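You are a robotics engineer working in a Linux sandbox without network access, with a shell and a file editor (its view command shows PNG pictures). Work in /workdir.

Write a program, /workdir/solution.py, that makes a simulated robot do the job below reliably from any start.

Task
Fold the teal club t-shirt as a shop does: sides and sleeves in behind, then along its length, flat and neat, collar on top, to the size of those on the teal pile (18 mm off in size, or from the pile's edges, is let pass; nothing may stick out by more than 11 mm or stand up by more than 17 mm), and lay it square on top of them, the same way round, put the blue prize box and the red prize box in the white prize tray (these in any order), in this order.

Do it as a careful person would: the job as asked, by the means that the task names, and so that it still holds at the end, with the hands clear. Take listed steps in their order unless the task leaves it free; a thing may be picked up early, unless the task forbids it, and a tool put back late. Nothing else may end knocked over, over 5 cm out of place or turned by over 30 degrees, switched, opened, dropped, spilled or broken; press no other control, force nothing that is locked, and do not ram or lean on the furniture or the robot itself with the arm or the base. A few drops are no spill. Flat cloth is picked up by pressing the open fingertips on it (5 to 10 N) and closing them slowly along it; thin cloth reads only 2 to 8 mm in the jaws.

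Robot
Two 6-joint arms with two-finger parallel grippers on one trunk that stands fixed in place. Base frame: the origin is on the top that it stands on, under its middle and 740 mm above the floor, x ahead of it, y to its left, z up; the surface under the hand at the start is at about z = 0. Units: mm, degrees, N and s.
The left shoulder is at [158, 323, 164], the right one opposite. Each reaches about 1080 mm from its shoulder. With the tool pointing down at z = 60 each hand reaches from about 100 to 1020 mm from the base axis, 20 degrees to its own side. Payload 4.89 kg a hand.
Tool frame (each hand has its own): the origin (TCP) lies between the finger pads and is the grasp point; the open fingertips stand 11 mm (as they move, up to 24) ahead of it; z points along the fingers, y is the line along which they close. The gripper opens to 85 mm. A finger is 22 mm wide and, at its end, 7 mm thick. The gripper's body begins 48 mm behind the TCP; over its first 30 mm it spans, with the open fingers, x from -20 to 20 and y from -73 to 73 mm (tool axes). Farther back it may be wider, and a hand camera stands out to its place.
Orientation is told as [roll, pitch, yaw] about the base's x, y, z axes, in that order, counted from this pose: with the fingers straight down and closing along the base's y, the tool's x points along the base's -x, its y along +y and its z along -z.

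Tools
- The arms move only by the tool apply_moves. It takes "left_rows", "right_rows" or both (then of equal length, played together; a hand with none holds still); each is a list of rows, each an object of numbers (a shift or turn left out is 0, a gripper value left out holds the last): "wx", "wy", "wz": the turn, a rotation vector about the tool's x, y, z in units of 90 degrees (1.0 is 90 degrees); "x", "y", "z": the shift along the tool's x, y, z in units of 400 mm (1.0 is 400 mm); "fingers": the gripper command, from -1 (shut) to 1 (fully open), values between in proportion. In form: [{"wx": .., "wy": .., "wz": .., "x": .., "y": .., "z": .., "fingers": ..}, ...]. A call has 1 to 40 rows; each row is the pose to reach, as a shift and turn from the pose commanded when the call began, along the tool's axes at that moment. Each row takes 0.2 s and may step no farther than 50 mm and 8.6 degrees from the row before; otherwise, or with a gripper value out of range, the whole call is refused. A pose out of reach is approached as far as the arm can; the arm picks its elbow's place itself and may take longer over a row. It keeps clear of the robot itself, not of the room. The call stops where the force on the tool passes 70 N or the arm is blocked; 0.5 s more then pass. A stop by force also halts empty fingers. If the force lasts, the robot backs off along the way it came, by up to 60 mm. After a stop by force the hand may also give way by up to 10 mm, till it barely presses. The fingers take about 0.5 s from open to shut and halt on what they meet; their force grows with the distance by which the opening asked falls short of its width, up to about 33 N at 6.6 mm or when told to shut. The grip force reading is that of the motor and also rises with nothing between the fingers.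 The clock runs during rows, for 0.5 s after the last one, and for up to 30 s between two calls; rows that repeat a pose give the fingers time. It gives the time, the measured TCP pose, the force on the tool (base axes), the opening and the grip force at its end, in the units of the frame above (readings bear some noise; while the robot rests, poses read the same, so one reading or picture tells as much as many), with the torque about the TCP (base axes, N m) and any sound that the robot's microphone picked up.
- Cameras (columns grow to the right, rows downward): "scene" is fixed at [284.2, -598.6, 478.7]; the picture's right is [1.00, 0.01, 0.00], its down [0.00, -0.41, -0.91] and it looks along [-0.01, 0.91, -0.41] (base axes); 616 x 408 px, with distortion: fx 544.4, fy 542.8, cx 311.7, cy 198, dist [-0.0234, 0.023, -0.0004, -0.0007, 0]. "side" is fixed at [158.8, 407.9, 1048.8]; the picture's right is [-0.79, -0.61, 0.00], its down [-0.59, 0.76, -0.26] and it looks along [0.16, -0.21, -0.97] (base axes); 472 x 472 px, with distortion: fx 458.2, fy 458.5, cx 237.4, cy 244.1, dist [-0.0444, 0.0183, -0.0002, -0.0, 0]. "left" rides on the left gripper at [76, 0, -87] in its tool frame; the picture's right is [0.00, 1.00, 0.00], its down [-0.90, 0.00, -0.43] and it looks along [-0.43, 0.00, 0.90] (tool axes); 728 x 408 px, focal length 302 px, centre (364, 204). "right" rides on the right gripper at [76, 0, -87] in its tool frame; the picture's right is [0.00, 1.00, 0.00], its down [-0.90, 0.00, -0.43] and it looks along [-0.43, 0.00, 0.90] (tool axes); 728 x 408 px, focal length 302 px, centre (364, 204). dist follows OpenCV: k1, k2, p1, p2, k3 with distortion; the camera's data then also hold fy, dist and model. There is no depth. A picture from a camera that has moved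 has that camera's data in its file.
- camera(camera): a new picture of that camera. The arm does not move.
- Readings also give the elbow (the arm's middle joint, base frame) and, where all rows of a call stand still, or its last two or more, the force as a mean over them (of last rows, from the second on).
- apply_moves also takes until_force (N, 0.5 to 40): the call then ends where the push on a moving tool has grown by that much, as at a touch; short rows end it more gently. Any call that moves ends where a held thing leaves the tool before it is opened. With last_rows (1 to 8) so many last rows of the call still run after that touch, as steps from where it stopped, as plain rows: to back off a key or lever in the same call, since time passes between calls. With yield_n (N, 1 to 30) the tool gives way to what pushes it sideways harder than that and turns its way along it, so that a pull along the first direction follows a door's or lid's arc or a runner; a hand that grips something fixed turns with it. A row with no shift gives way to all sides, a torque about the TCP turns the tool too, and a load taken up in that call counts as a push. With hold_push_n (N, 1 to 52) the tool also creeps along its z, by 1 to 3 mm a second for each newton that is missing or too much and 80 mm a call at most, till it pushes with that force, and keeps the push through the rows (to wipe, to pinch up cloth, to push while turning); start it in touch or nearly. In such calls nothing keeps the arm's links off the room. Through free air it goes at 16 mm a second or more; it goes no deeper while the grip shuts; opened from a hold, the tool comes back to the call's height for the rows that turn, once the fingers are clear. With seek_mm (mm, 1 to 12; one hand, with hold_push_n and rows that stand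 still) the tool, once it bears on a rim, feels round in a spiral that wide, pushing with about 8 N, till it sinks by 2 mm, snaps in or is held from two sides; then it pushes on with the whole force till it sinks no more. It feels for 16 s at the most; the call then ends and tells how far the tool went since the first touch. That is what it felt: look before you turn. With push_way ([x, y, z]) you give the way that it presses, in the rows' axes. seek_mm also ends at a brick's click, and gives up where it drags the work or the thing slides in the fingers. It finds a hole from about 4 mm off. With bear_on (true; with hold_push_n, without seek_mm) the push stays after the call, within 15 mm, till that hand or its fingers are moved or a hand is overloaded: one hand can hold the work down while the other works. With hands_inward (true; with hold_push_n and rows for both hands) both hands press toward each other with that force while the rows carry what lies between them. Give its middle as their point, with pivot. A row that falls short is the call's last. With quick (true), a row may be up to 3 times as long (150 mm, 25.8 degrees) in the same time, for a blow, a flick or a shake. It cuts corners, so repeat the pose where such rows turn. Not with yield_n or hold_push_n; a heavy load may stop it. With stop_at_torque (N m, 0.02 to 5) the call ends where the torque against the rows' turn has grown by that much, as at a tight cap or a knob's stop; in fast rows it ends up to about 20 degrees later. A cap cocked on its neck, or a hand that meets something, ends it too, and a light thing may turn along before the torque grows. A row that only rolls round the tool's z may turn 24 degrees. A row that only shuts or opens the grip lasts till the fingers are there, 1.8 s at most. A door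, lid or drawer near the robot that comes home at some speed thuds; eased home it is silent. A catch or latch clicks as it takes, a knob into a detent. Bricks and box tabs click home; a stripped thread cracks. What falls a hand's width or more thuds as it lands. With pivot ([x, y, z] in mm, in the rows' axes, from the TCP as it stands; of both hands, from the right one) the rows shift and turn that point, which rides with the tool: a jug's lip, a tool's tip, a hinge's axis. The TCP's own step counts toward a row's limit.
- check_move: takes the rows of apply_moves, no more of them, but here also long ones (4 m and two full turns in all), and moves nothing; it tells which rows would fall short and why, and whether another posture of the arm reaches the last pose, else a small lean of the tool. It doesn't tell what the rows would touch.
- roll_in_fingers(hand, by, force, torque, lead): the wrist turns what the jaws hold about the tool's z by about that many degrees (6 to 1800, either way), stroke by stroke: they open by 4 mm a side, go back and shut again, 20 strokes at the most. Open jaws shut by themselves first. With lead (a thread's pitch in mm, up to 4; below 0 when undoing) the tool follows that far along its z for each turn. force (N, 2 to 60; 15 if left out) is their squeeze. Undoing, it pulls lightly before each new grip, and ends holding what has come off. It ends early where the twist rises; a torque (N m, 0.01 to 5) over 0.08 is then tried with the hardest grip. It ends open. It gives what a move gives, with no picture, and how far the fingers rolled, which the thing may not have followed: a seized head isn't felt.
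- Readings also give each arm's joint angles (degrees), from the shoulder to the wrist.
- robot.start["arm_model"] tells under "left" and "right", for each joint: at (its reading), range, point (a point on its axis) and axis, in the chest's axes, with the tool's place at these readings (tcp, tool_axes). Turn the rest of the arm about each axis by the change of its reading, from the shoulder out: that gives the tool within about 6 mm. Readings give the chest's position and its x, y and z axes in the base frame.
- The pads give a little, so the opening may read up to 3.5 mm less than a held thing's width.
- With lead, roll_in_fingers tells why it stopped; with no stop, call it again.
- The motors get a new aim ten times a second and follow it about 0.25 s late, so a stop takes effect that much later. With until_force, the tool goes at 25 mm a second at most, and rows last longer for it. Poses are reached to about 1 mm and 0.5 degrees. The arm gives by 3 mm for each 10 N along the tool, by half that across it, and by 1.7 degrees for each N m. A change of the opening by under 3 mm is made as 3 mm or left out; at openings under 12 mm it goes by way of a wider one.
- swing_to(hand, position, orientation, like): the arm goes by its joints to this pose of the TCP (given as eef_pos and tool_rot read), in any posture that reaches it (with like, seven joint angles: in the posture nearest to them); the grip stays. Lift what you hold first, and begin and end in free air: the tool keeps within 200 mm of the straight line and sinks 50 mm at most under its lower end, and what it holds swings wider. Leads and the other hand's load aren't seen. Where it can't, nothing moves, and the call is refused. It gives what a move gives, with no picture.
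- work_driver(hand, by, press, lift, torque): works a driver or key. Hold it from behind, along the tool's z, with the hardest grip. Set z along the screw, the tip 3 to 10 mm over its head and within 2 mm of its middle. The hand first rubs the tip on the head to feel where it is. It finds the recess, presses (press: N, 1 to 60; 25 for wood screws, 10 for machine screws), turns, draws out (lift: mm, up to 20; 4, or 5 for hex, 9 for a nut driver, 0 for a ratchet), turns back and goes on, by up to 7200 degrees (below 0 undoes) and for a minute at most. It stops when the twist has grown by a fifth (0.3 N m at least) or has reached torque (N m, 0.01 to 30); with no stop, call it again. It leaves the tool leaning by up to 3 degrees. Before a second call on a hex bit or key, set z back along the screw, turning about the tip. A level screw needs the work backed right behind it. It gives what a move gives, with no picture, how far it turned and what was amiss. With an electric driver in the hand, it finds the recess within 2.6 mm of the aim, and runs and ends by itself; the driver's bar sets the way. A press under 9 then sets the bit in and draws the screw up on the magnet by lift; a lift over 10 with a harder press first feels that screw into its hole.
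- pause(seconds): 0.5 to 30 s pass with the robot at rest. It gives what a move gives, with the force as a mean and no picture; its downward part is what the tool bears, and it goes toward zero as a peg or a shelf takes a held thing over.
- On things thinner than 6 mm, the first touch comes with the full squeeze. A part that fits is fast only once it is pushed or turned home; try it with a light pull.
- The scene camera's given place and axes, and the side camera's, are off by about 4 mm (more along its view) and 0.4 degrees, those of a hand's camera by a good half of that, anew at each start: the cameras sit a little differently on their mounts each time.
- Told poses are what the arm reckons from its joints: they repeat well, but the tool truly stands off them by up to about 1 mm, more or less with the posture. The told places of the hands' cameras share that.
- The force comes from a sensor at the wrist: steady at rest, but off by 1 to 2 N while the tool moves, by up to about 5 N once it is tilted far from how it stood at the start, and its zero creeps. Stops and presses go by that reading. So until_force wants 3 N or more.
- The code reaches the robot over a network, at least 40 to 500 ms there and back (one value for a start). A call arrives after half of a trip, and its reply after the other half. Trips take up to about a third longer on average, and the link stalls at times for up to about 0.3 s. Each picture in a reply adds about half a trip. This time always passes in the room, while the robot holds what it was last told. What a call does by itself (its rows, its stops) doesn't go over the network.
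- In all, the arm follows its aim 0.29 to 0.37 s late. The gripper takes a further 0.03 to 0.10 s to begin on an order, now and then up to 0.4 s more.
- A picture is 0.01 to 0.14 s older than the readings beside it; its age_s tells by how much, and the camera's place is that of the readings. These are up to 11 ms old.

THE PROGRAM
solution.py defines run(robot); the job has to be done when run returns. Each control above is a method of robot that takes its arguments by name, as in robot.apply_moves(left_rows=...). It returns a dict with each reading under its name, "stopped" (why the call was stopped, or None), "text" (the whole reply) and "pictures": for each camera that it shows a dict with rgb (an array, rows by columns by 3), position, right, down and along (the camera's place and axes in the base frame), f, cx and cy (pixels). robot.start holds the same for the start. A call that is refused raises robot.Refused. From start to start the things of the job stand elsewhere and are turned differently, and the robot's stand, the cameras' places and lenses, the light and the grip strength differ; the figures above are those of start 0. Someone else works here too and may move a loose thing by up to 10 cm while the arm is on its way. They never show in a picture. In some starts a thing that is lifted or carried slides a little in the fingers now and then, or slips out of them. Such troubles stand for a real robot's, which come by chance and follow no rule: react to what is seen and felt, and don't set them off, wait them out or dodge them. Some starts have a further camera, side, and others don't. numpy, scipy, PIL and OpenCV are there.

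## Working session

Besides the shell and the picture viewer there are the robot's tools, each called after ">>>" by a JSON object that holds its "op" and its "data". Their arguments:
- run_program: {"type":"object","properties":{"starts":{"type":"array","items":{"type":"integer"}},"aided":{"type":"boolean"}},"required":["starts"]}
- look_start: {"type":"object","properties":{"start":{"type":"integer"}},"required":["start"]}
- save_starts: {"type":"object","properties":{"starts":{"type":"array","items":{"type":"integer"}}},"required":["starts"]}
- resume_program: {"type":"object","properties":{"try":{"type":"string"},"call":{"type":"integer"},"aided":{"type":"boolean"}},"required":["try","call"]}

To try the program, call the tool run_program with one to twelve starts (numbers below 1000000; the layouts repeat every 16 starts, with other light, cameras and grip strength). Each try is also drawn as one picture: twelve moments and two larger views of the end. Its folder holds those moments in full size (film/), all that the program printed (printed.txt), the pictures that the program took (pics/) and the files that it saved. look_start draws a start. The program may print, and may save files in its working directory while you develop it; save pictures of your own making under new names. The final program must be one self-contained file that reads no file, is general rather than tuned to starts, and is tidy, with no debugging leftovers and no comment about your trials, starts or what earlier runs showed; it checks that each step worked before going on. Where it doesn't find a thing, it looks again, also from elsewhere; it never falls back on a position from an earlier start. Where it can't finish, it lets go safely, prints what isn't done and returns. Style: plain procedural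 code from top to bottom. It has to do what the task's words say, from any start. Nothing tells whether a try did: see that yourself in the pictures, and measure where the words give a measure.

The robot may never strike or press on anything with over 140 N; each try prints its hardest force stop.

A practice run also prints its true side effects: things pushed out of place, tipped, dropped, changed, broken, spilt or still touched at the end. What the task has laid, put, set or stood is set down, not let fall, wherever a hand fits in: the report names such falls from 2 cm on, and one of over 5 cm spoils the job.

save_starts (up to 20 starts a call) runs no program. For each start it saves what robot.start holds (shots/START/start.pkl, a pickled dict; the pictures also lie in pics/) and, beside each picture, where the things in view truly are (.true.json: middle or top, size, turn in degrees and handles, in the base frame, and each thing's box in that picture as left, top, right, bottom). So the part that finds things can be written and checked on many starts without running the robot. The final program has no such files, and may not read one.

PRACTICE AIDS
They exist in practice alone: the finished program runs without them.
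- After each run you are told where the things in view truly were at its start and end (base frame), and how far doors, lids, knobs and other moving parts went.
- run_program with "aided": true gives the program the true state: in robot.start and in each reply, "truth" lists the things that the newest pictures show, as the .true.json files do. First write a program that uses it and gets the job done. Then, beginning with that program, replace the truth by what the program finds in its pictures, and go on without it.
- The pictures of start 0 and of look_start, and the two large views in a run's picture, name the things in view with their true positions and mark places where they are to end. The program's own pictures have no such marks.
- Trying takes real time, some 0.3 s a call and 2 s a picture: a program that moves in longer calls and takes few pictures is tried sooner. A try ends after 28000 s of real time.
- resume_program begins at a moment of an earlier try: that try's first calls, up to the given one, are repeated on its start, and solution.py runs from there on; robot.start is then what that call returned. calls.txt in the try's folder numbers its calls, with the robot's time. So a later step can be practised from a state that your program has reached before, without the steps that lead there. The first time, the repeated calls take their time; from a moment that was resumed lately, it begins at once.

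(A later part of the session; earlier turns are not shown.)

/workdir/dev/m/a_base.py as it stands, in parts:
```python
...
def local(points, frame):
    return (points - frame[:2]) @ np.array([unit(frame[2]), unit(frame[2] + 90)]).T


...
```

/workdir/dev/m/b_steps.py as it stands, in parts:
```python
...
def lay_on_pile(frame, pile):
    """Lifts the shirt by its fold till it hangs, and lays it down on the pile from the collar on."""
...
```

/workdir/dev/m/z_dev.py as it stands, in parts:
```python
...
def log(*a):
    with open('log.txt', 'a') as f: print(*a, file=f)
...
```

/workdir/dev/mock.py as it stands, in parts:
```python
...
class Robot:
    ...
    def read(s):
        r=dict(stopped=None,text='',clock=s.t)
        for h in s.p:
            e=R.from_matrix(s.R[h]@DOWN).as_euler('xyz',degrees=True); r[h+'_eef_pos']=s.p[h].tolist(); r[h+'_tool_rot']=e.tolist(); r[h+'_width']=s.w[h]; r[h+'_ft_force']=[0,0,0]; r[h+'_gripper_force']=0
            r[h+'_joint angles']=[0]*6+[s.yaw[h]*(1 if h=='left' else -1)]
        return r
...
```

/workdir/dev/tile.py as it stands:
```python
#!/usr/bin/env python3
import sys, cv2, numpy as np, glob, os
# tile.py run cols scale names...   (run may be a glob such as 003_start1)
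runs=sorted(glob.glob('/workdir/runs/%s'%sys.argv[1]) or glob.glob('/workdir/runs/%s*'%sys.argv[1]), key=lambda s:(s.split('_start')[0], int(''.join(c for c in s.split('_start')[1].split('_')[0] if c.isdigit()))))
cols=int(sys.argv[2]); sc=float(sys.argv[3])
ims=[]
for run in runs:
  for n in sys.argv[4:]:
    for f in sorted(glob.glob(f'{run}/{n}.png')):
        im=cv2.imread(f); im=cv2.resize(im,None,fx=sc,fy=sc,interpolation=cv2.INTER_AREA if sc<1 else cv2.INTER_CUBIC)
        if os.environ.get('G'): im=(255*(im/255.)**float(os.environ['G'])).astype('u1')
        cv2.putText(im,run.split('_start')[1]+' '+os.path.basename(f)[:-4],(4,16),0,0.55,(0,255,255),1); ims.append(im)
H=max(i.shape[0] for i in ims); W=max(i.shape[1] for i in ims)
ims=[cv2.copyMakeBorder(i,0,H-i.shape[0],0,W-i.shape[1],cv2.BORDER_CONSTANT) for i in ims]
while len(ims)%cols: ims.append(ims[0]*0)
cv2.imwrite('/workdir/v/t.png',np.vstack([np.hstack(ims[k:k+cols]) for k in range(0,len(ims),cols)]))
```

View /workdir/v/t.png

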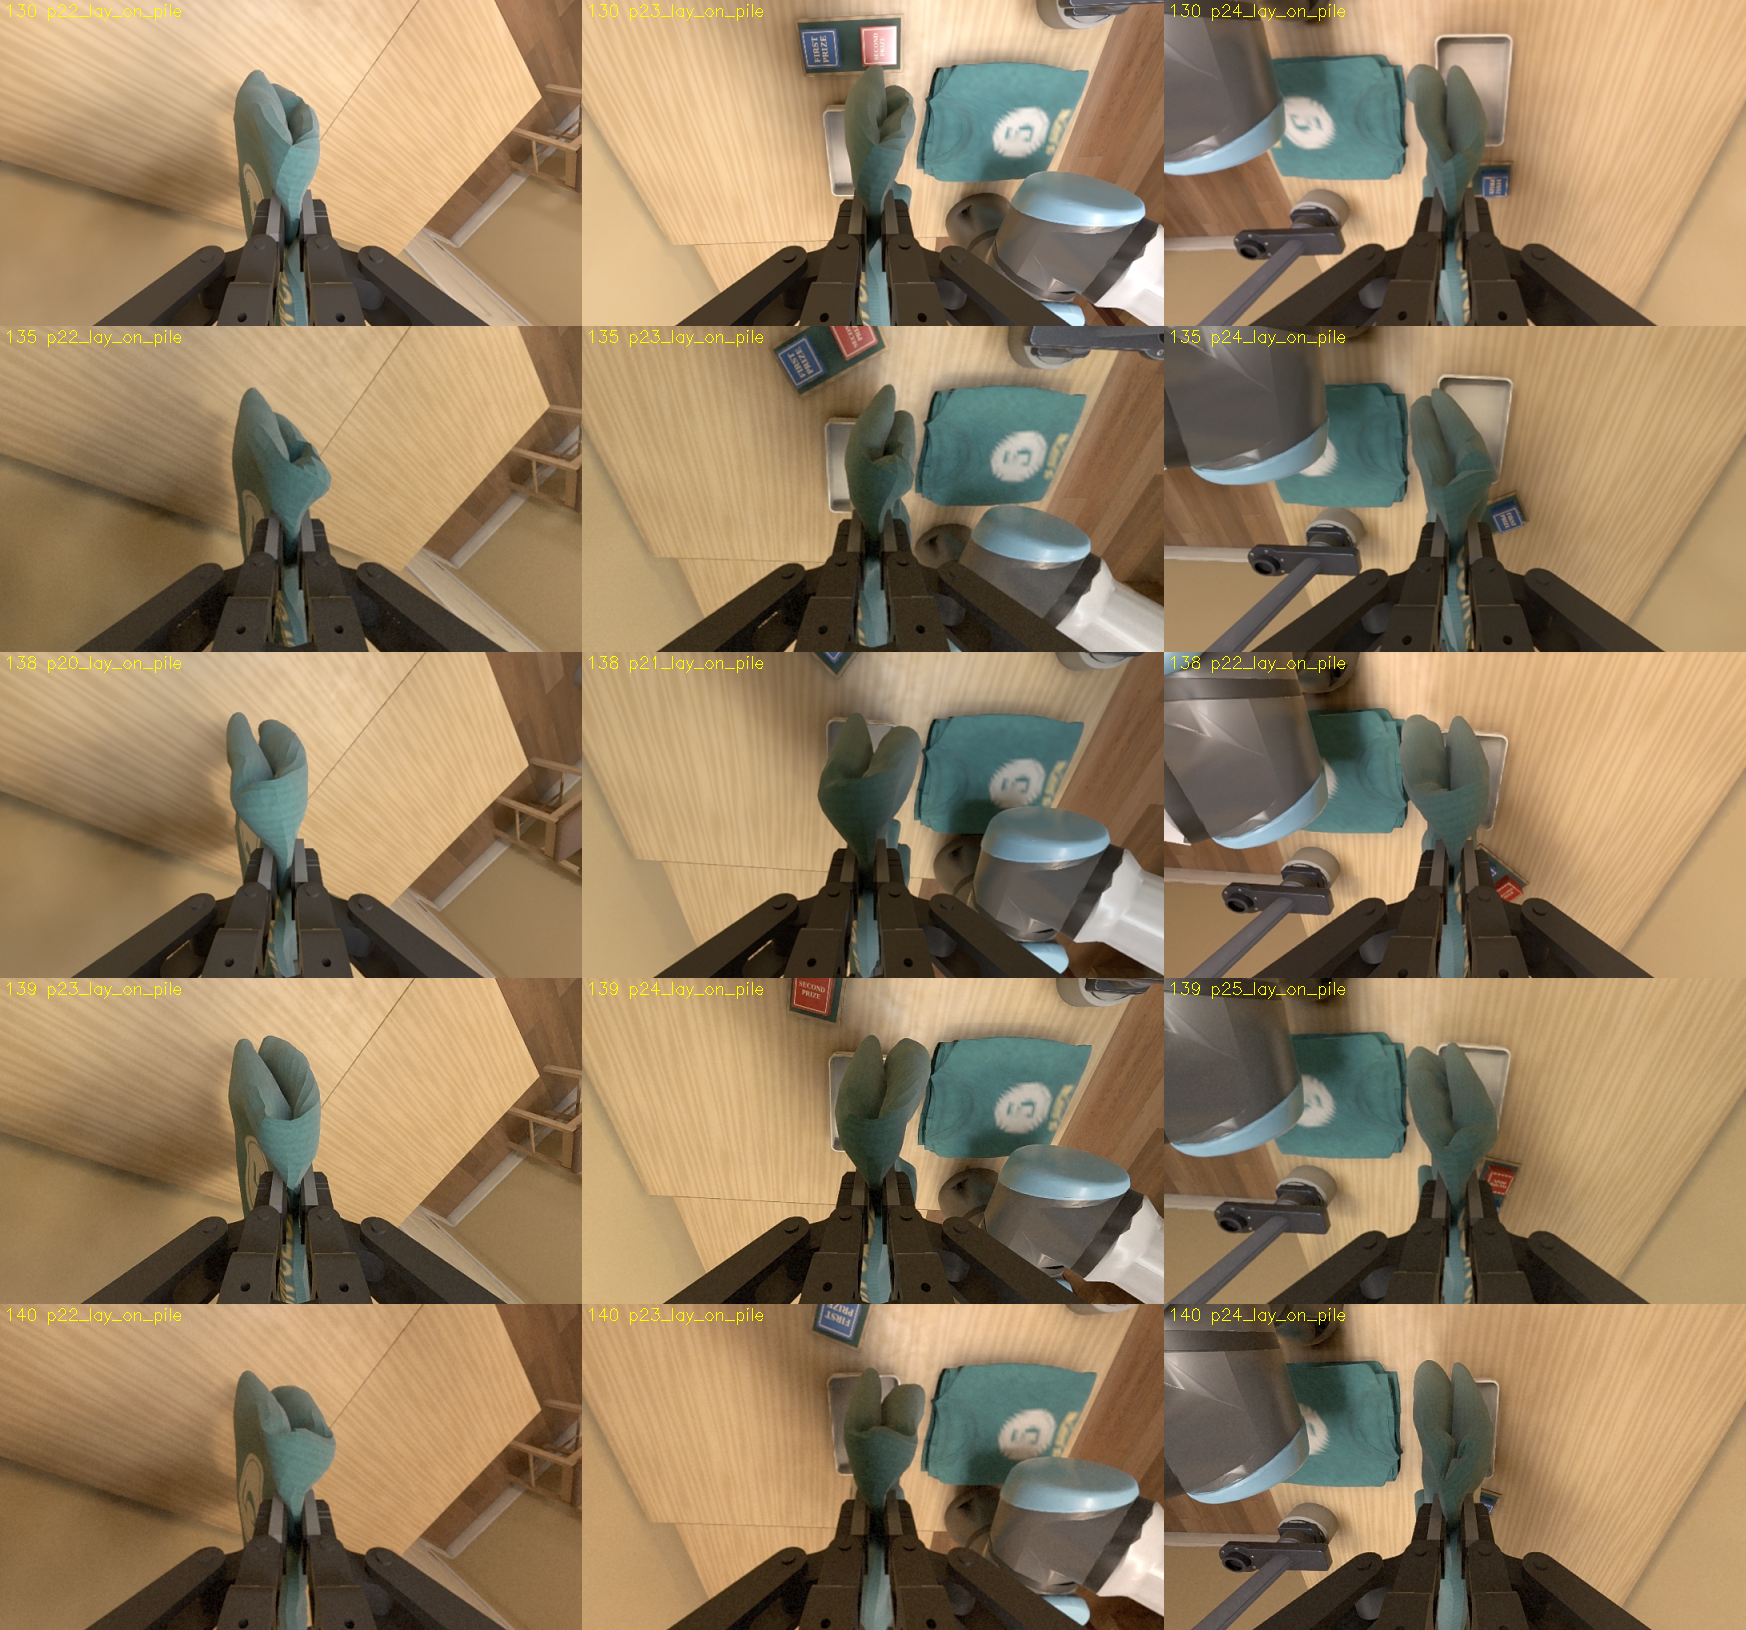

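```bash
cd /workdir; python3 - <<'E'
import glob,pickle,numpy as np
exec(open('/workdir/dev/m/a_base.py').read())
for d in sorted(glob.glob('runs/021*')):
    for f in sorted(glob.glob(d+'/p*lay_on_pile.pkl'))[1:2]:
        D=pickle.load(open(f,'rb')); T=[o for o in D['truth'] if o['name'].startswith('teal')]; P=[o for o in D['truth'] if o['name'].startswith('folded')]
        if not T: print(f,'none'); continue
        P=max(P,key=lambda o:o['centre'][2]); fr=np.r_[P['centre'][:2],P['yaw']+90]; T=T[0]
        g=lambda p:(*local(np.array(p[:2]),fr).round().astype(int).tolist(),int(p[2]))
        print(f[5:20],'own',[g(p) for p in T['own_corners']],'neck',g(T['neck']),'corners',[g(p) for p in T['corners']],T['top_z'])
print(T)
E
G=0.8 python3 dev/tile.py "021_start1[34][0589]" 3 0.9 "film/0[789]*"
```

```text
021_start128/p2 own [(173, 105, 94), (190, -75, 103), (214, 25, 192), (212, -47, 178)] neck (209, -5, 97) corners [(146, -80, 116), (228, -100, 304), (234, 89, 272), (167, 116, 101)] 331.0
021_start130/p2 own [(197, 67, 86), (212, -65, 103), (214, 28, 182), (214, -51, 174)] neck (223, -2, 89) corners [(156, 96, 104), (176, -96, 206), (221, -107, 229), (220, 97, 139)] 330.0
021_start133/p2 own [(188, -18, 6), (192, -117, 98), (209, -19, 154), (197, -62, 175)] neck (199, -58, 88) corners [(142, -94, 111), (227, -112, 128), (253, 46, 179), (176, 37, 43)] 334.0
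021_start135/p2 own [(197, 61, 96), (199, -52, 113), (198, 20, 159), (199, -25, 178)] neck (200, 14, 94) corners [(151, 92, 130), (182, -115, 109), (215, -105, 263), (225, 92, 307)] 331.0
021_start138/p2 own [(172, 95, 88), (183, -82, 96), (204, 39, 179), (204, -42, 181)] neck (213, -5, 87) corners [(147, 106, 99), (149, -90, 106), (227, -110, 141), (222, 99, 265)] 334.0
021_start139/p2 own [(199, 72, 93), (168, -108, 86), (207, 36, 193), (193, -41, 173)] neck (204, -9, 95) corners [(143, 92, 107), (141, -95, 98), (219, -111, 174), (223, 92, 284)] 330.0
021_start140/p2 own [(196, 85, 108), (193, -75, 95), (225, 33, 180), (211, -37, 159)] neck (225, -1, 79) corners [(171, 110, 116), (155, -82, 111), (228, -101, 269), (227, 107, 135)] 331.0
{'name': 'teal club t-shirt', 'centre': [293.0, 227.0, 212.0], 'corners': [[249.0, 334.0, 116.0], [240.0, 141.0, 111.0], [313.0, 125.0, 269.0], [305.0, 333.0, 135.0]], 'top_z': 331.0, 'own_corners': [[275.0, 310.0, 108.0], [277.0, 150.0, 95.0], [306.0, 259.0, 180.0], [294.0, 188.0, 159.0]], 'lies_open': 0.08, 'neck': [307.0, 225.0, 79.0]}
```

View /workdir/runs/021_start135/film.png

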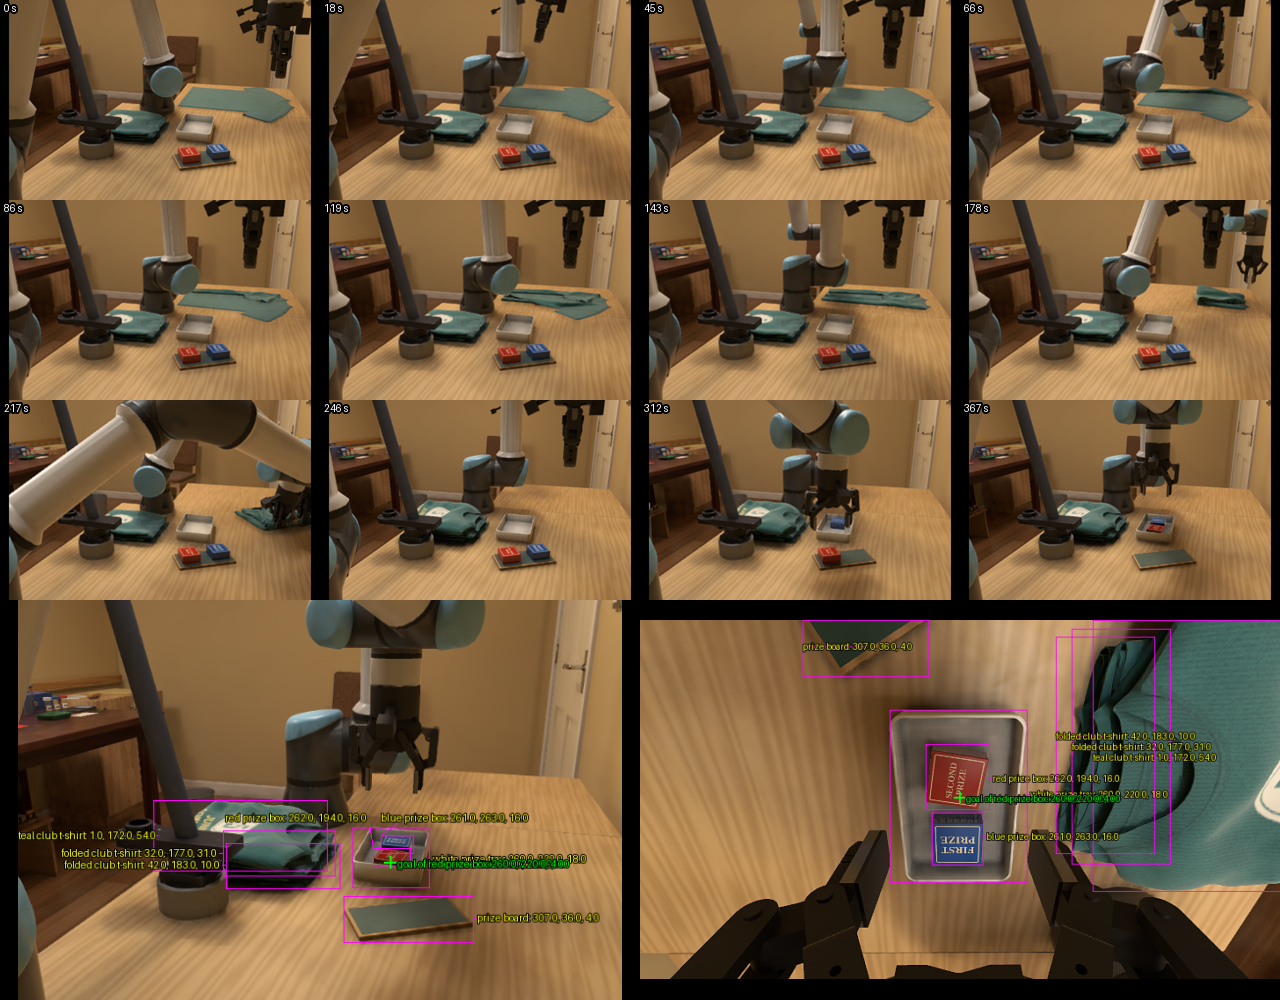

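```bash
cd /workdir; ls runs/019_start7/*.png runs/018_start7/*.png | tr '\n' ' '; python3 - <<'E'
import cv2,numpy as np
ims=[]
for n in ('h1scene','h2scene','k0','k2','k4','k6'):
    im=cv2.imread(f'/workdir/runs/019_start7/{n}.png'); print(im.shape)
    ims.append((255*(im/255.)**0.7).astype('u1'))
cv2.imwrite('/workdir/v/t.png',np.vstack([np.hstack(ims[:3]),np.hstack(ims[3:])]))
E
```

```text
runs/018_start7/end.png runs/018_start7/end_top.png runs/018_start7/film.png runs/018_start7/gl.png runs/018_start7/gr.png runs/018_start7/gscene.png runs/018_start7/gside.png runs/018_start7/h1scene.png runs/018_start7/h1side.png runs/018_start7/h2scene.png runs/018_start7/h2side.png runs/018_start7/k0.png runs/018_start7/k2.png runs/018_start7/k4.png runs/018_start7/k6.png runs/018_start7/k9.png runs/018_start7/l5.png runs/018_start7/l5_top.png runs/018_start7/l6.png runs/018_start7/l6_top.png runs/018_start7/r6.png runs/019_start7/end.png runs/019_start7/end_top.png runs/019_start7/film.png runs/019_start7/gl.png runs/019_start7/gr.png runs/019_start7/gscene.png runs/019_start7/gside.png runs/019_start7/h1scene.png runs/019_start7/h1side.png runs/019_start7/h2scene.png runs/019_start7/h2side.png runs/019_start7/k0.png runs/019_start7/k2.png runs/019_start7/k4.png runs/019_start7/k6.png runs/019_start7/k9.png runs/019_start7/l5.png runs/019_start7/l5_top.png runs/019_start7/l6.png runs/019_start7/l6_top.png runs/019_start7/r6.png (408, 616, 3)
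(408, 616, 3)
(408, 616, 3)
(408, 616, 3)
(408, 616, 3)
(408, 616, 3)
```

View /workdir/v/t.png

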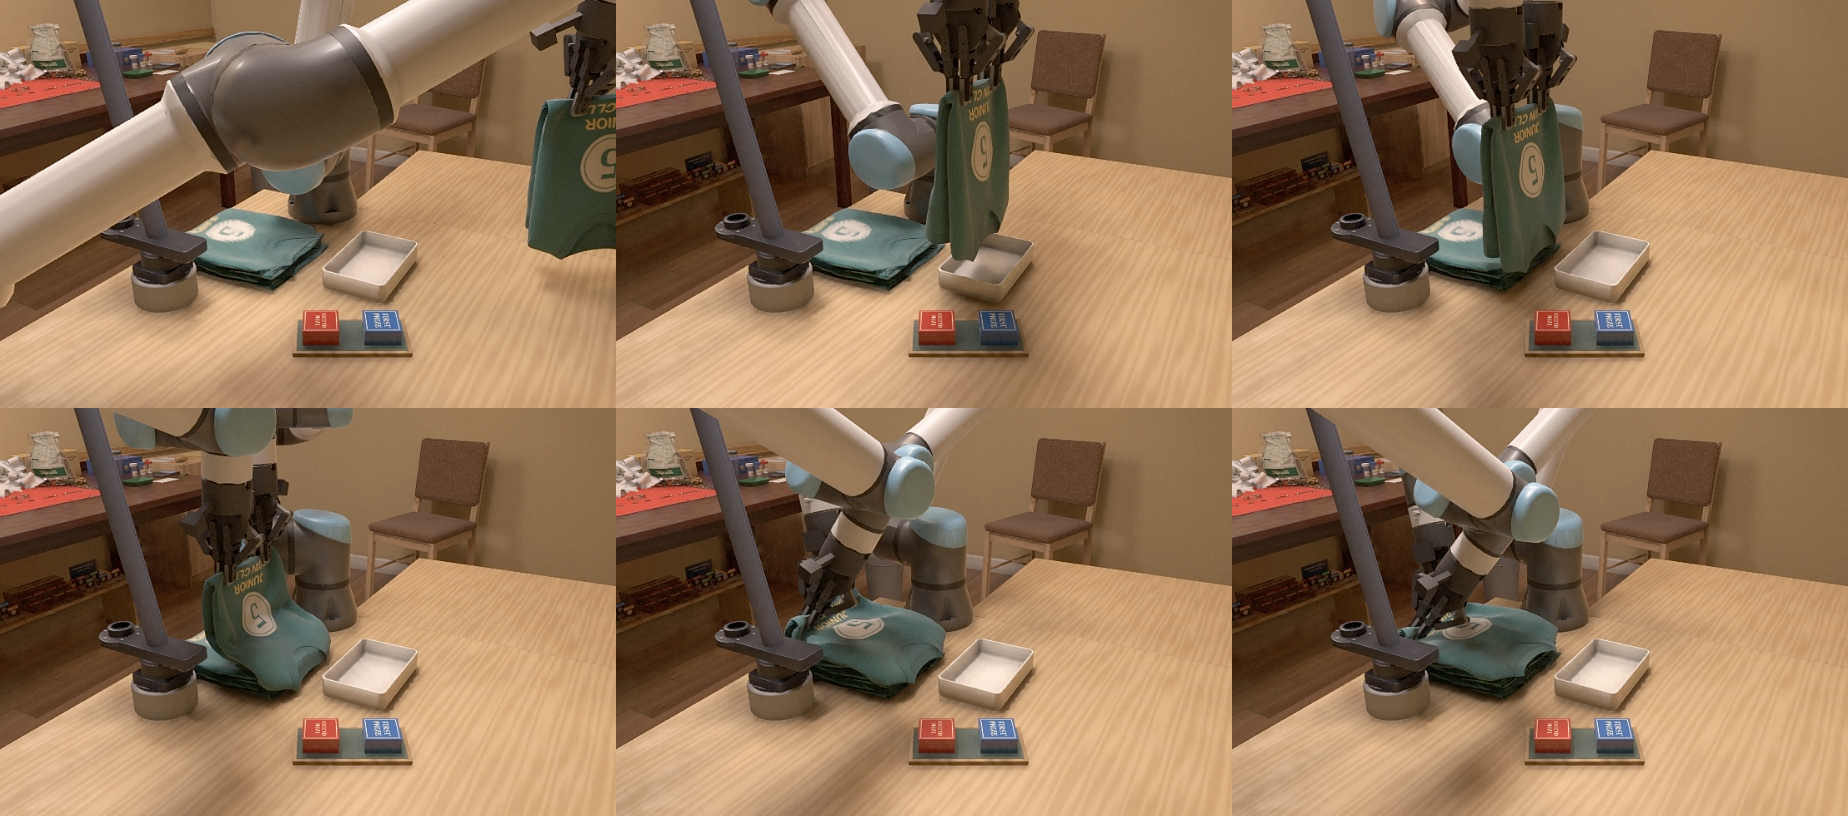

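```bash
cd /workdir; python3 - <<'E'
import cv2,numpy as np
ims=[]
for s in (135,130,139):
    row=[]
    for n in ('end','e1'):
        im=cv2.imread(f'/workdir/runs/021_start{s}/{n}.png'); row.append((255*(im/255.)**0.7).astype('u1'))
    ims.append(np.hstack(row))
cv2.imwrite('/workdir/v/t.png',np.vstack(ims))
E
grep -n "PIC\|STOP" runs/021_start135/log.txt | tail -22 | cut -c1-90;  tail -60 runs/021_start135/log.txt | grep "^\[" | cut -c1-150 | head -40
```

```text
122:PIC p25_look_from [121] {'centre': [1.0, 172.0, 54.0], 'top_z': 78.0, 'own_corners': [
125:PIC p26_look_from [124] {'centre': [1.0, 172.0, 54.0], 'top_z': 78.0, 'own_corners': [
127:PIC p27_look_from [127] {'centre': [1.0, 172.0, 54.0], 'top_z': 78.0, 'own_corners': [
129:PIC p28_take_box [129] {'centre': [1.0, 172.0, 54.0], 'top_z': 78.0, 'own_corners': [[
135:[135] t=269.5 real=2522 r q=[260.5, 262.8, 35.1, 89.8, 0.0, 0.3] F=[0.3, 0.5, 1.1] w=5
139:PIC p29_look_from [139] {'centre': [1.0, 172.0, 54.0], 'top_z': 78.0, 'own_corners': [
141:PIC p30_take_box [141] {'centre': [1.0, 172.0, 54.0], 'top_z': 78.0, 'own_corners': [[
143:PIC p31_look_from [143] {'centre': [1.0, 172.0, 54.0], 'top_z': 78.0, 'own_corners': [
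145:PIC p32_take_box [145] {'centre': [1.0, 172.0, 54.0], 'top_z': 78.0, 'own_corners': [[
147:PIC p33_look_from [147] {'centre': [1.0, 172.0, 54.0], 'top_z': 78.0, 'own_corners': [
149:PIC p34_take_box [149] {'centre': [1.0, 172.0, 54.0], 'top_z': 78.0, 'own_corners': [[
151:PIC p35_look_from [151] {'centre': [1.0, 172.0, 54.0], 'top_z': 78.0, 'own_corners': [
153:PIC p36_take_box [153] {'centre': [1.0, 172.0, 54.0], 'top_z': 78.0, 'own_corners': [[
155:PIC p37_look_from [155] {'centre': [1.0, 172.0, 54.0], 'top_z': 78.0, 'own_corners': [
157:PIC p38_take_box [157] {'centre': [1.0, 172.0, 54.0], 'top_z': 78.0, 'own_corners': [[
159:PIC p39_look_from [159] {'centre': [1.0, 172.0, 54.0], 'top_z': 78.0, 'own_corners': [
161:PIC p40_take_box [161] {'centre': [1.0, 172.0, 54.0], 'top_z': 78.0, 'own_corners': [[
163:PIC p41_look_from [163] {'centre': [1.0, 172.0, 54.0], 'top_z': 78.0, 'own_corners': [
165:PIC p42_take_box [165] {'centre': [1.0, 172.0, 54.0], 'top_z': 78.0, 'own_corners': [[
167:PIC p43_look_from [167] {'centre': [1.0, 172.0, 54.0], 'top_z': 78.0, 'own_corners': [
169:PIC p44_take_box [169] {'centre': [1.0, 172.0, 54.0], 'top_z': 78.0, 'own_corners': [[
175:[175] t=363.2 real=2639 r q=[260.2, 183.0, 28.6, 90.2, 0.0, 0.0] F=[0.2, -0.4, 0.2] w=
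[117] t=239.0 real=2476 r q=[399.8, -60.2, 300.2, -0.1, 0.1, -0.1] F=[-0.1, 0.5, 0.3] w=85.1 g=0.1 
[118] t=245.5 real=2487 l q=[98.0, 899.3, 322.3, 0.0, 0.0, 0.2] F=[-0.1, -0.3, 0.7] w=85.1 g=0.0 
[120] t=248.3 real=2492 r q=[160.8, 189.5, 310.3, 0.4, -24.8, 0.1] F=[-0.4, -0.2, -0.4] w=85.1 g=0.1 
[123] t=250.4 real=2496 r q=[302.7, 188.9, 306.4, -0.4, -55.2, 0.4] F=[-0.4, 0.0, 0.9] w=85.1 g=0.0 
[126] t=252.9 real=2500 r q=[250.2, 90.8, 322.2, 0.2, -9.8, -0.0] F=[0.1, 0.1, 0.1] w=85.1 g=0.0 
[128] t=256.4 real=2505 r q=[342.0, 56.9, 109.5, 28.8, -0.3, -0.3] F=[-0.5, 0.2, 0.4] w=85.1 g=0.1 
[130] t=258.1 real=2508 r q=[343.0, 58.5, 68.4, 28.3, 0.1, 0.3] F=[-0.3, 0.3, -0.1] w=78.4 g=0.0 
[131] t=260.3 real=2510 r q=[343.4, 57.8, 31.9, 27.8, 0.1, -0.2] F=[-0.2, -0.1, -0.2] w=78.4 g=0.1 
[132] t=262.2 real=2513 r q=[343.3, 57.8, 32.2, 28.2, 0.1, -0.0] F=[0.0, -0.2, 0.5] w=50.1 g=29.2 
[133] t=263.5 real=2514 r q=[342.7, 58.4, 73.8, 28.2, -0.3, -0.1] F=[0.4, 0.8, -0.8] w=50.1 g=29.3 
[134] t=266.5 real=2518 r q=[260.7, 263.1, 74.0, 89.7, -0.1, 0.3] F=[-0.3, 0.0, -0.3] w=50.1 g=29.9 
[135] t=269.5 real=2522 r q=[260.5, 262.8, 35.1, 89.8, 0.0, 0.3] F=[0.3, 0.5, 1.1] w=50.1 g=29.6 STOP stopped in row 12 (right hand): the force on the
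[136] t=271.0 real=2523 r q=[260.5, 262.8, 35.1, 89.8, 0.0, 0.3] F=[0.1, 0.4, 0.0] w=64.1 g=0.1 
[137] t=273.1 real=2525 r q=[260.2, 263.3, 160.2, 89.8, 0.2, -0.1] F=[0.3, 0.5, -0.5] w=64.1 g=0.1 
[138] t=276.6 real=2528 r q=[250.5, 91.2, 321.6, 0.1, -10.3, -0.2] F=[-0.3, 0.4, -0.6] w=84.8 g=0.0 
[140] t=282.1 real=2536 r q=[273.3, 16.4, 110.6, 118.0, 0.0, 0.1] F=[-0.3, 0.6, 0.0] w=84.8 g=0.2 
[142] t=286.4 real=2542 r q=[248.7, 91.1, 320.8, -0.2, -9.9, -0.1] F=[0.4, 0.0, -0.5] w=84.8 g=0.0 
[144] t=291.9 real=2549 r q=[272.7, 15.3, 110.4, 118.2, 0.3, 0.1] F=[-0.1, 1.1, -0.1] w=84.8 g=0.2 
[146] t=296.3 real=2554 r q=[250.5, 90.4, 320.7, 0.3, -10.1, -0.3] F=[-0.1, 0.8, -0.8] w=84.8 g=0.0 
[148] t=301.7 real=2561 r q=[271.1, 18.0, 109.6, 117.6, -0.2, -0.0] F=[-0.6, 0.4, 0.8] w=84.8 g=0.0 
[150] t=306.1 real=2566 r q=[249.4, 89.0, 321.0, 0.1, -10.0, -0.0] F=[-0.1, 0.5, -0.3] w=84.8 g=0.1 
[152] t=311.6 real=2573 r q=[271.7, 17.8, 110.5, 118.0, -0.0, 0.1] F=[-0.1, 0.5, -0.6] w=84.8 g=0.1 
[154] t=315.9 real=2578 r q=[250.0, 89.8, 320.7, 0.0, -10.0, 0.0] F=[0.1, 0.1, -0.6] w=84.8 g=0.0 
[156] t=321.3 real=2584 r q=[272.0, 16.2, 109.8, 117.9, -0.1, -0.0] F=[-0.2, 0.9, 0.3] w=84.8 g=0.1 
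[158] t=325.6 real=2589 r q=[249.5, 89.7, 321.5, 0.2, -9.8, -0.2] F=[0.3, 0.2, -0.8] w=84.8 g=0.0 
[160] t=331.0 real=2596 r q=[271.6, 17.7, 109.7, 116.8, 0.1, 0.4] F=[0.3, 0.8, 0.1] w=84.8 g=0.1 
[162] t=335.4 real=2602 r q=[250.2, 90.4, 321.0, 0.0, -10.1, -0.3] F=[-1.0, 0.1, -0.9] w=84.8 g=0.1 
[164] t=340.9 real=2609 r q=[271.4, 17.2, 109.8, 117.8, -0.0, 0.2] F=[0.3, 0.3, -0.3] w=84.8 g=0.1 
[166] t=345.3 real=2614 r q=[249.8, 90.5, 320.9, 0.1, -10.0, -0.3] F=[0.7, 0.0, -0.5] w=84.8 g=0.0 
[168] t=350.7 real=2622 r q=[272.0, 17.7, 109.9, 118.1, -0.1, 0.3] F=[0.3, 0.3, -0.2] w=84.8 g=0.1 
[170] t=352.1 real=2624 r q=[274.2, 6.0, 68.1, 128.9, 0.0, -0.4] F=[-0.2, 0.2, 0.4] w=78.1 g=0.1 
[171] t=354.2 real=2627 r q=[274.4, 6.2, 31.7, 128.8, -0.2, 0.1] F=[-0.5, -0.5, -0.1] w=78.1 g=0.1 
[172] t=356.1 real=2629 r q=[273.8, 5.7, 32.4, 129.3, 0.3, 0.1] F=[0.7, 0.4, -0.3] w=54.0 g=29.4 
[173] t=357.4 real=2630 r q=[274.1, 6.3, 74.2, 128.8, -0.1, 0.1] F=[0.1, 0.1, -0.8] w=54.0 g=29.6 
[174] t=359.9 real=2634 r q=[259.6, 183.4, 73.3, 90.2, -0.1, -0.0] F=[-0.2, -0.1, -1.2] w=54.0 g=30.1 
[175] t=363.2 real=2639 r q=[260.2, 183.0, 28.6, 90.2, 0.0, 0.0] F=[0.2, -0.4, 0.2] w=54.0 g=29.2 STOP stopped in row 14 (right hand): the force on th
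[176] t=364.7 real=2640 r q=[260.2, 183.0, 28.6, 90.2, 0.0, 0.0] F=[0.2, -0.6, -0.2] w=68.9 g=0.1 
[177] t=366.8 real=2642 r q=[259.4, 182.1, 159.7, 90.2, 0.0, 0.0] F=[0.2, 0.5, -0.4] w=68.9 g=0.1 
```

View /workdir/v/t.png

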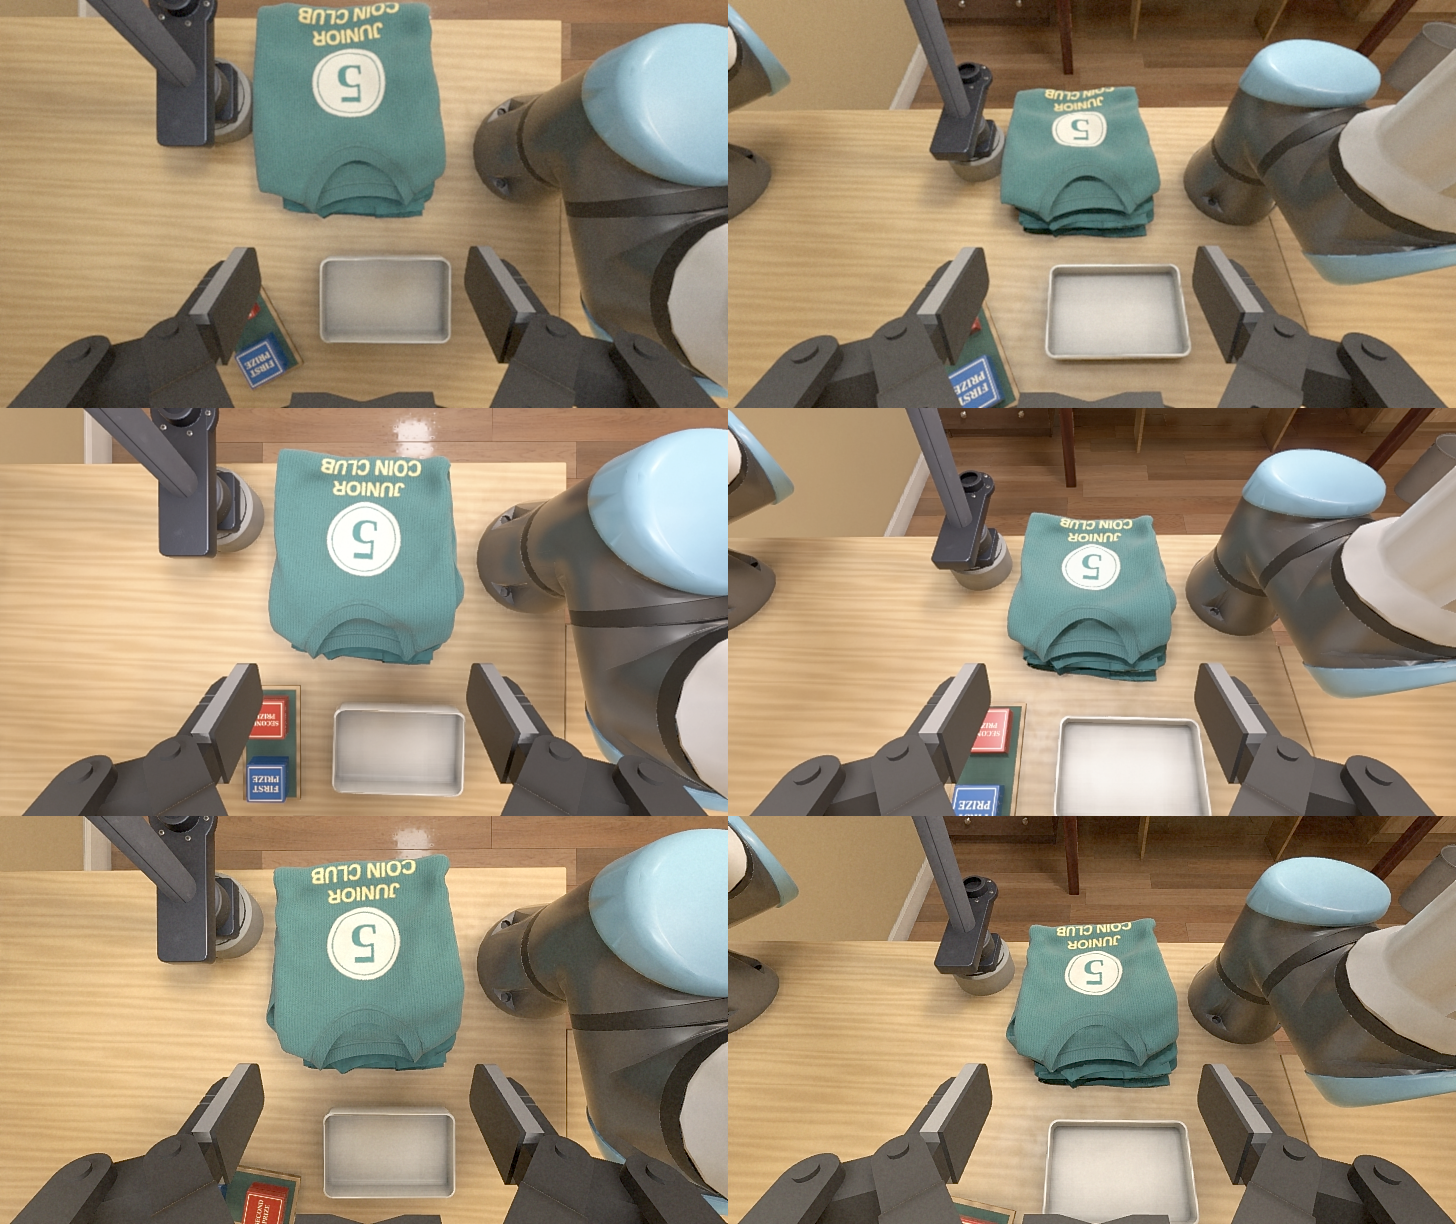

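```bash
cd /workdir; python3 - <<'E'
import re,glob
for d in sorted(glob.glob('runs/021*')):
    L=open(d+'/log.txt').read().split('\n'); print(d)
    for i,l in enumerate(L):
        if l.startswith('PINCH'):
            j=i-1 if 'True' in l else i-3
            m=re.search(r'\[(\d+)\].*q=(\[.*?\]) F=(\[.*?\]) w=(\S+) g=(\S+)',L[j]); print('   ',l[:14],*m.groups())
E
G=0.8 python3 dev/tile.py 021_start135 2 1 p28_take_box p30_take_box p44_take_box p29_look_from
```

```text
runs/021_start128
    PINCH 22 True  30 [206.7, 796.9, 25.7, -0.7, -0.3, 0.6] [0.3, -1.3, 8.2] 3.8 14.3
    PINCH 22 True  40 [513.8, 862.7, 25.2, 40.5, -0.1, 0.2] [0.2, -1.4, 7.4] 4.5 14.9
    PINCH 22 False 55 [208.4, 468.0, 27.6, 178.3, -25.0, 0.8] [-0.1, 1.9, 7.3] 2.1 5.0
    PINCH 24 False 69 [210.6, 469.8, 27.9, 176.7, -24.8, 0.1] [0.3, 2.2, 7.0] 3.1 5.2
    PINCH 29 True  83 [212.4, 476.3, 28.3, 175.4, -25.0, -0.7] [2.0, 1.7, 9.9] 3.1 37.8
    PINCH 22 True  94 [497.2, 380.9, 25.2, -38.3, 0.3, 0.0] [1.8, 1.4, 8.3] 4.5 12.2
    PINCH 22 False 107 [190.4, 621.1, 26.5, 91.8, 0.4, -8.0] [1.0, 0.3, 7.1] 2.8 10.5
    PINCH 24 True  118 [195.6, 624.5, 26.7, 93.0, 0.5, -8.0] [2.1, 0.4, 7.0] 3.5 7.7
runs/021_start130
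    PINCH 22 True  30 [257.2, 809.0, 26.1, 0.5, -0.3, 0.4] [-0.1, -1.6, 8.7] 4.7 6.5
    PINCH 22 True  40 [538.2, 873.4, 25.9, 43.1, 0.2, 0.3] [-1.7, 0.4, 9.1] 4.7 5.2
    PINCH 22 True  54 [262.7, 476.2, 26.9, 178.4, -15.1, 0.2] [1.1, -1.4, 8.7] 4.3 6.2
    PINCH 22 False 65 [529.3, 408.2, 26.2, -40.0, 0.5, -0.2] [0.2, -0.2, 6.6] 2.8 3.4
    PINCH 24 True  73 [530.4, 408.3, 26.3, -39.1, 0.4, -0.1] [-0.9, -0.3, 8.7] 3.7 4.1
    PINCH 29 True  85 [233.4, 643.5, 26.4, 90.5, -0.1, 0.3] [-0.8, 0.8, 5.6] 4.0 26.4
runs/021_start131
    PINCH 22 True  33 [260.4, 821.9, 27.7, -1.3, -14.9, 0.3] [-0.6, -3.5, 8.4] 4.1 5.3
    PINCH 22 True  43 [544.6, 878.4, 26.2, 42.9, 0.1, -0.0] [1.2, -1.5, 7.9] 4.8 7.3
    PINCH 22 False 57 [249.3, 490.7, 27.8, 177.5, -15.0, 0.6] [-1.0, -0.7, 8.1] 3.1 3.6
    PINCH 24 True  70 [253.9, 492.7, 28.1, 171.4, -14.9, 0.5] [-1.8, -0.6, 8.0] 3.6 7.1
    PINCH 22 True  81 [524.9, 417.2, 26.3, -44.1, 0.5, -0.3] [0.5, 0.2, 7.5] 4.1 31.3
    PINCH 22 False 93 [221.7, 656.5, 25.7, 89.7, 0.3, 0.2] [-0.2, -0.7, 11.1] 1.9 30.6
    PINCH 24 True  103 [223.2, 656.5, 26.1, 90.3, -0.1, 0.3] [0.1, -0.1, 8.7] 4.1 9.9
runs/021_start133
    PINCH 29 False 30 [177.9, 819.6, 26.2, -2.5, 0.1, 0.1] [0.7, -0.2, 7.9] 2.9 4.4
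    PINCH 36 True  39 [178.6, 821.0, 26.3, -0.3, 0.2, 0.2] [0.9, -0.1, 7.8] 3.6 20.8
    PINCH 22 True  49 [486.9, 890.6, 26.2, 35.3, 0.5, 0.1] [1.0, -1.8, 6.9] 4.0 20.8
    PINCH 29 False 65 [174.3, 520.5, 28.0, 174.9, -32.3, 2.5] [1.7, -1.3, 6.8] 3.2 5.3
    PINCH 36 True  80 [182.5, 519.8, 28.4, 170.7, -32.0, 2.2] [1.8, -0.8, 7.1] 5.8 2.5
    PINCH 22 True  91 [433.0, 403.6, 26.1, -41.7, 0.4, 0.0] [0.2, 1.4, 8.2] 4.7 6.2
    PINCH 29 False 104 [165.7, 633.0, 27.1, 86.2, -0.7, -7.6] [0.0, 0.6, 9.0] 3.2 4.1
    PINCH 36 True  115 [168.0, 630.9, 27.1, 86.4, -0.4, -7.9] [1.1, -0.6, 9.4] 4.3 5.0
runs/021_start135
    PINCH 22 True  30 [164.7, 836.0, 27.1, -2.2, 0.1, 0.1] [-0.3, -1.6, 7.0] 3.9 3.6
    PINCH 22 True  40 [472.9, 890.5, 27.3, 42.8, 0.4, 0.1] [0.8, -1.2, 7.2] 4.8 6.3
    PINCH 22 True  57 [178.8, 503.7, 28.4, 177.8, -32.3, 1.0] [0.8, 0.8, 9.0] 3.9 3.6
    PINCH 22 True  68 [450.1, 426.8, 26.7, -42.0, 0.1, 0.0] [0.7, -0.4, 8.8] 3.6 29.9
    PINCH 22 False 80 [149.7, 668.4, 26.7, 89.0, -0.3, 0.0] [-0.6, -0.8, 6.2] 1.1 29.4
    PINCH 24 True  90 [149.8, 667.4, 26.8, 89.5, 0.0, 0.3] [-0.5, -1.8, 6.3] 3.6 7.7
runs/021_start138
    PINCH 22 True  29 [555.2, 904.0, 27.3, 31.2, 0.5, 0.5] [-0.3, -1.0, 8.3] 3.8 26.6
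    PINCH 22 True  39 [548.6, 405.6, 27.0, -32.0, 0.4, -0.3] [0.8, 0.6, 7.6] 3.8 27.3
    PINCH 22 False 53 [257.3, 554.7, 30.6, 178.8, -14.9, 0.3] [0.9, 0.6, 7.1] 2.8 8.6
    PINCH 24 True  66 [261.0, 561.2, 30.4, 187.0, -15.0, 0.1] [0.7, 0.7, 7.2] 3.5 27.2
    PINCH 22 True  79 [211.1, 656.3, 26.7, 90.4, -0.0, 0.3] [0.9, 0.3, 6.4] 3.5 26.9
runs/021_start139
    PINCH 22 False 29 [546.4, 905.3, 25.9, 29.3, 0.5, 0.4] [1.1, -0.7, 8.1] 3.1 7.0
    PINCH 24 True  37 [542.9, 905.7, 25.9, 28.6, 0.2, 0.0] [0.5, -0.6, 8.2] 3.9 8.7
    PINCH 22 True  49 [257.5, 815.8, 27.3, -33.7, -15.0, 0.8] [0.9, -0.2, 8.1] 3.9 7.5
    PINCH 22 False 59 [531.7, 414.5, 26.2, -32.3, 0.2, 0.2] [0.3, 1.6, 7.8] 3.1 7.2
    PINCH 24 True  67 [528.3, 415.1, 25.9, -31.6, 0.5, -0.1] [0.4, 1.3, 8.0] 3.9 8.6
    PINCH 22 True  81 [249.2, 535.5, 28.0, 209.6, -14.9, 0.6] [0.6, -0.1, 5.9] 3.9 6.5
    PINCH 29 True  94 [209.3, 673.3, 26.7, 88.2, -0.3, 0.3] [-0.7, 0.0, 7.8] 3.6 9.0
runs/021_start140
    PINCH 22 False 29 [539.7, 929.5, 28.1, 31.7, 0.0, 0.4] [1.1, -2.1, 8.1] 2.1 7.9
    PINCH 24 False 37 [535.4, 925.8, 28.1, 28.9, 0.1, -0.0] [1.2, -2.1, 8.5] 2.8 8.7
    PINCH 29 True  45 [539.1, 924.8, 28.1, 31.2, 0.3, 0.3] [-0.5, -2.1, 8.8] 3.7 10.4
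    PINCH 22 True  56 [264.8, 812.4, 27.2, -24.5, -0.2, 0.3] [0.2, 0.5, 7.8] 3.7 39.5
    PINCH 22 True  66 [551.1, 419.4, 27.4, -29.3, 0.4, 0.3] [-0.7, 1.6, 8.3] 3.7 39.6
    PINCH 22 False 78 [184.0, 678.1, 26.7, 91.6, -0.1, 0.6] [0.8, 0.0, 9.0] 2.3 7.9
    PINCH 24 True  88 [184.4, 677.5, 26.8, 91.2, 0.4, 0.2] [2.4, 0.4, 7.0] 3.7 39.4
```

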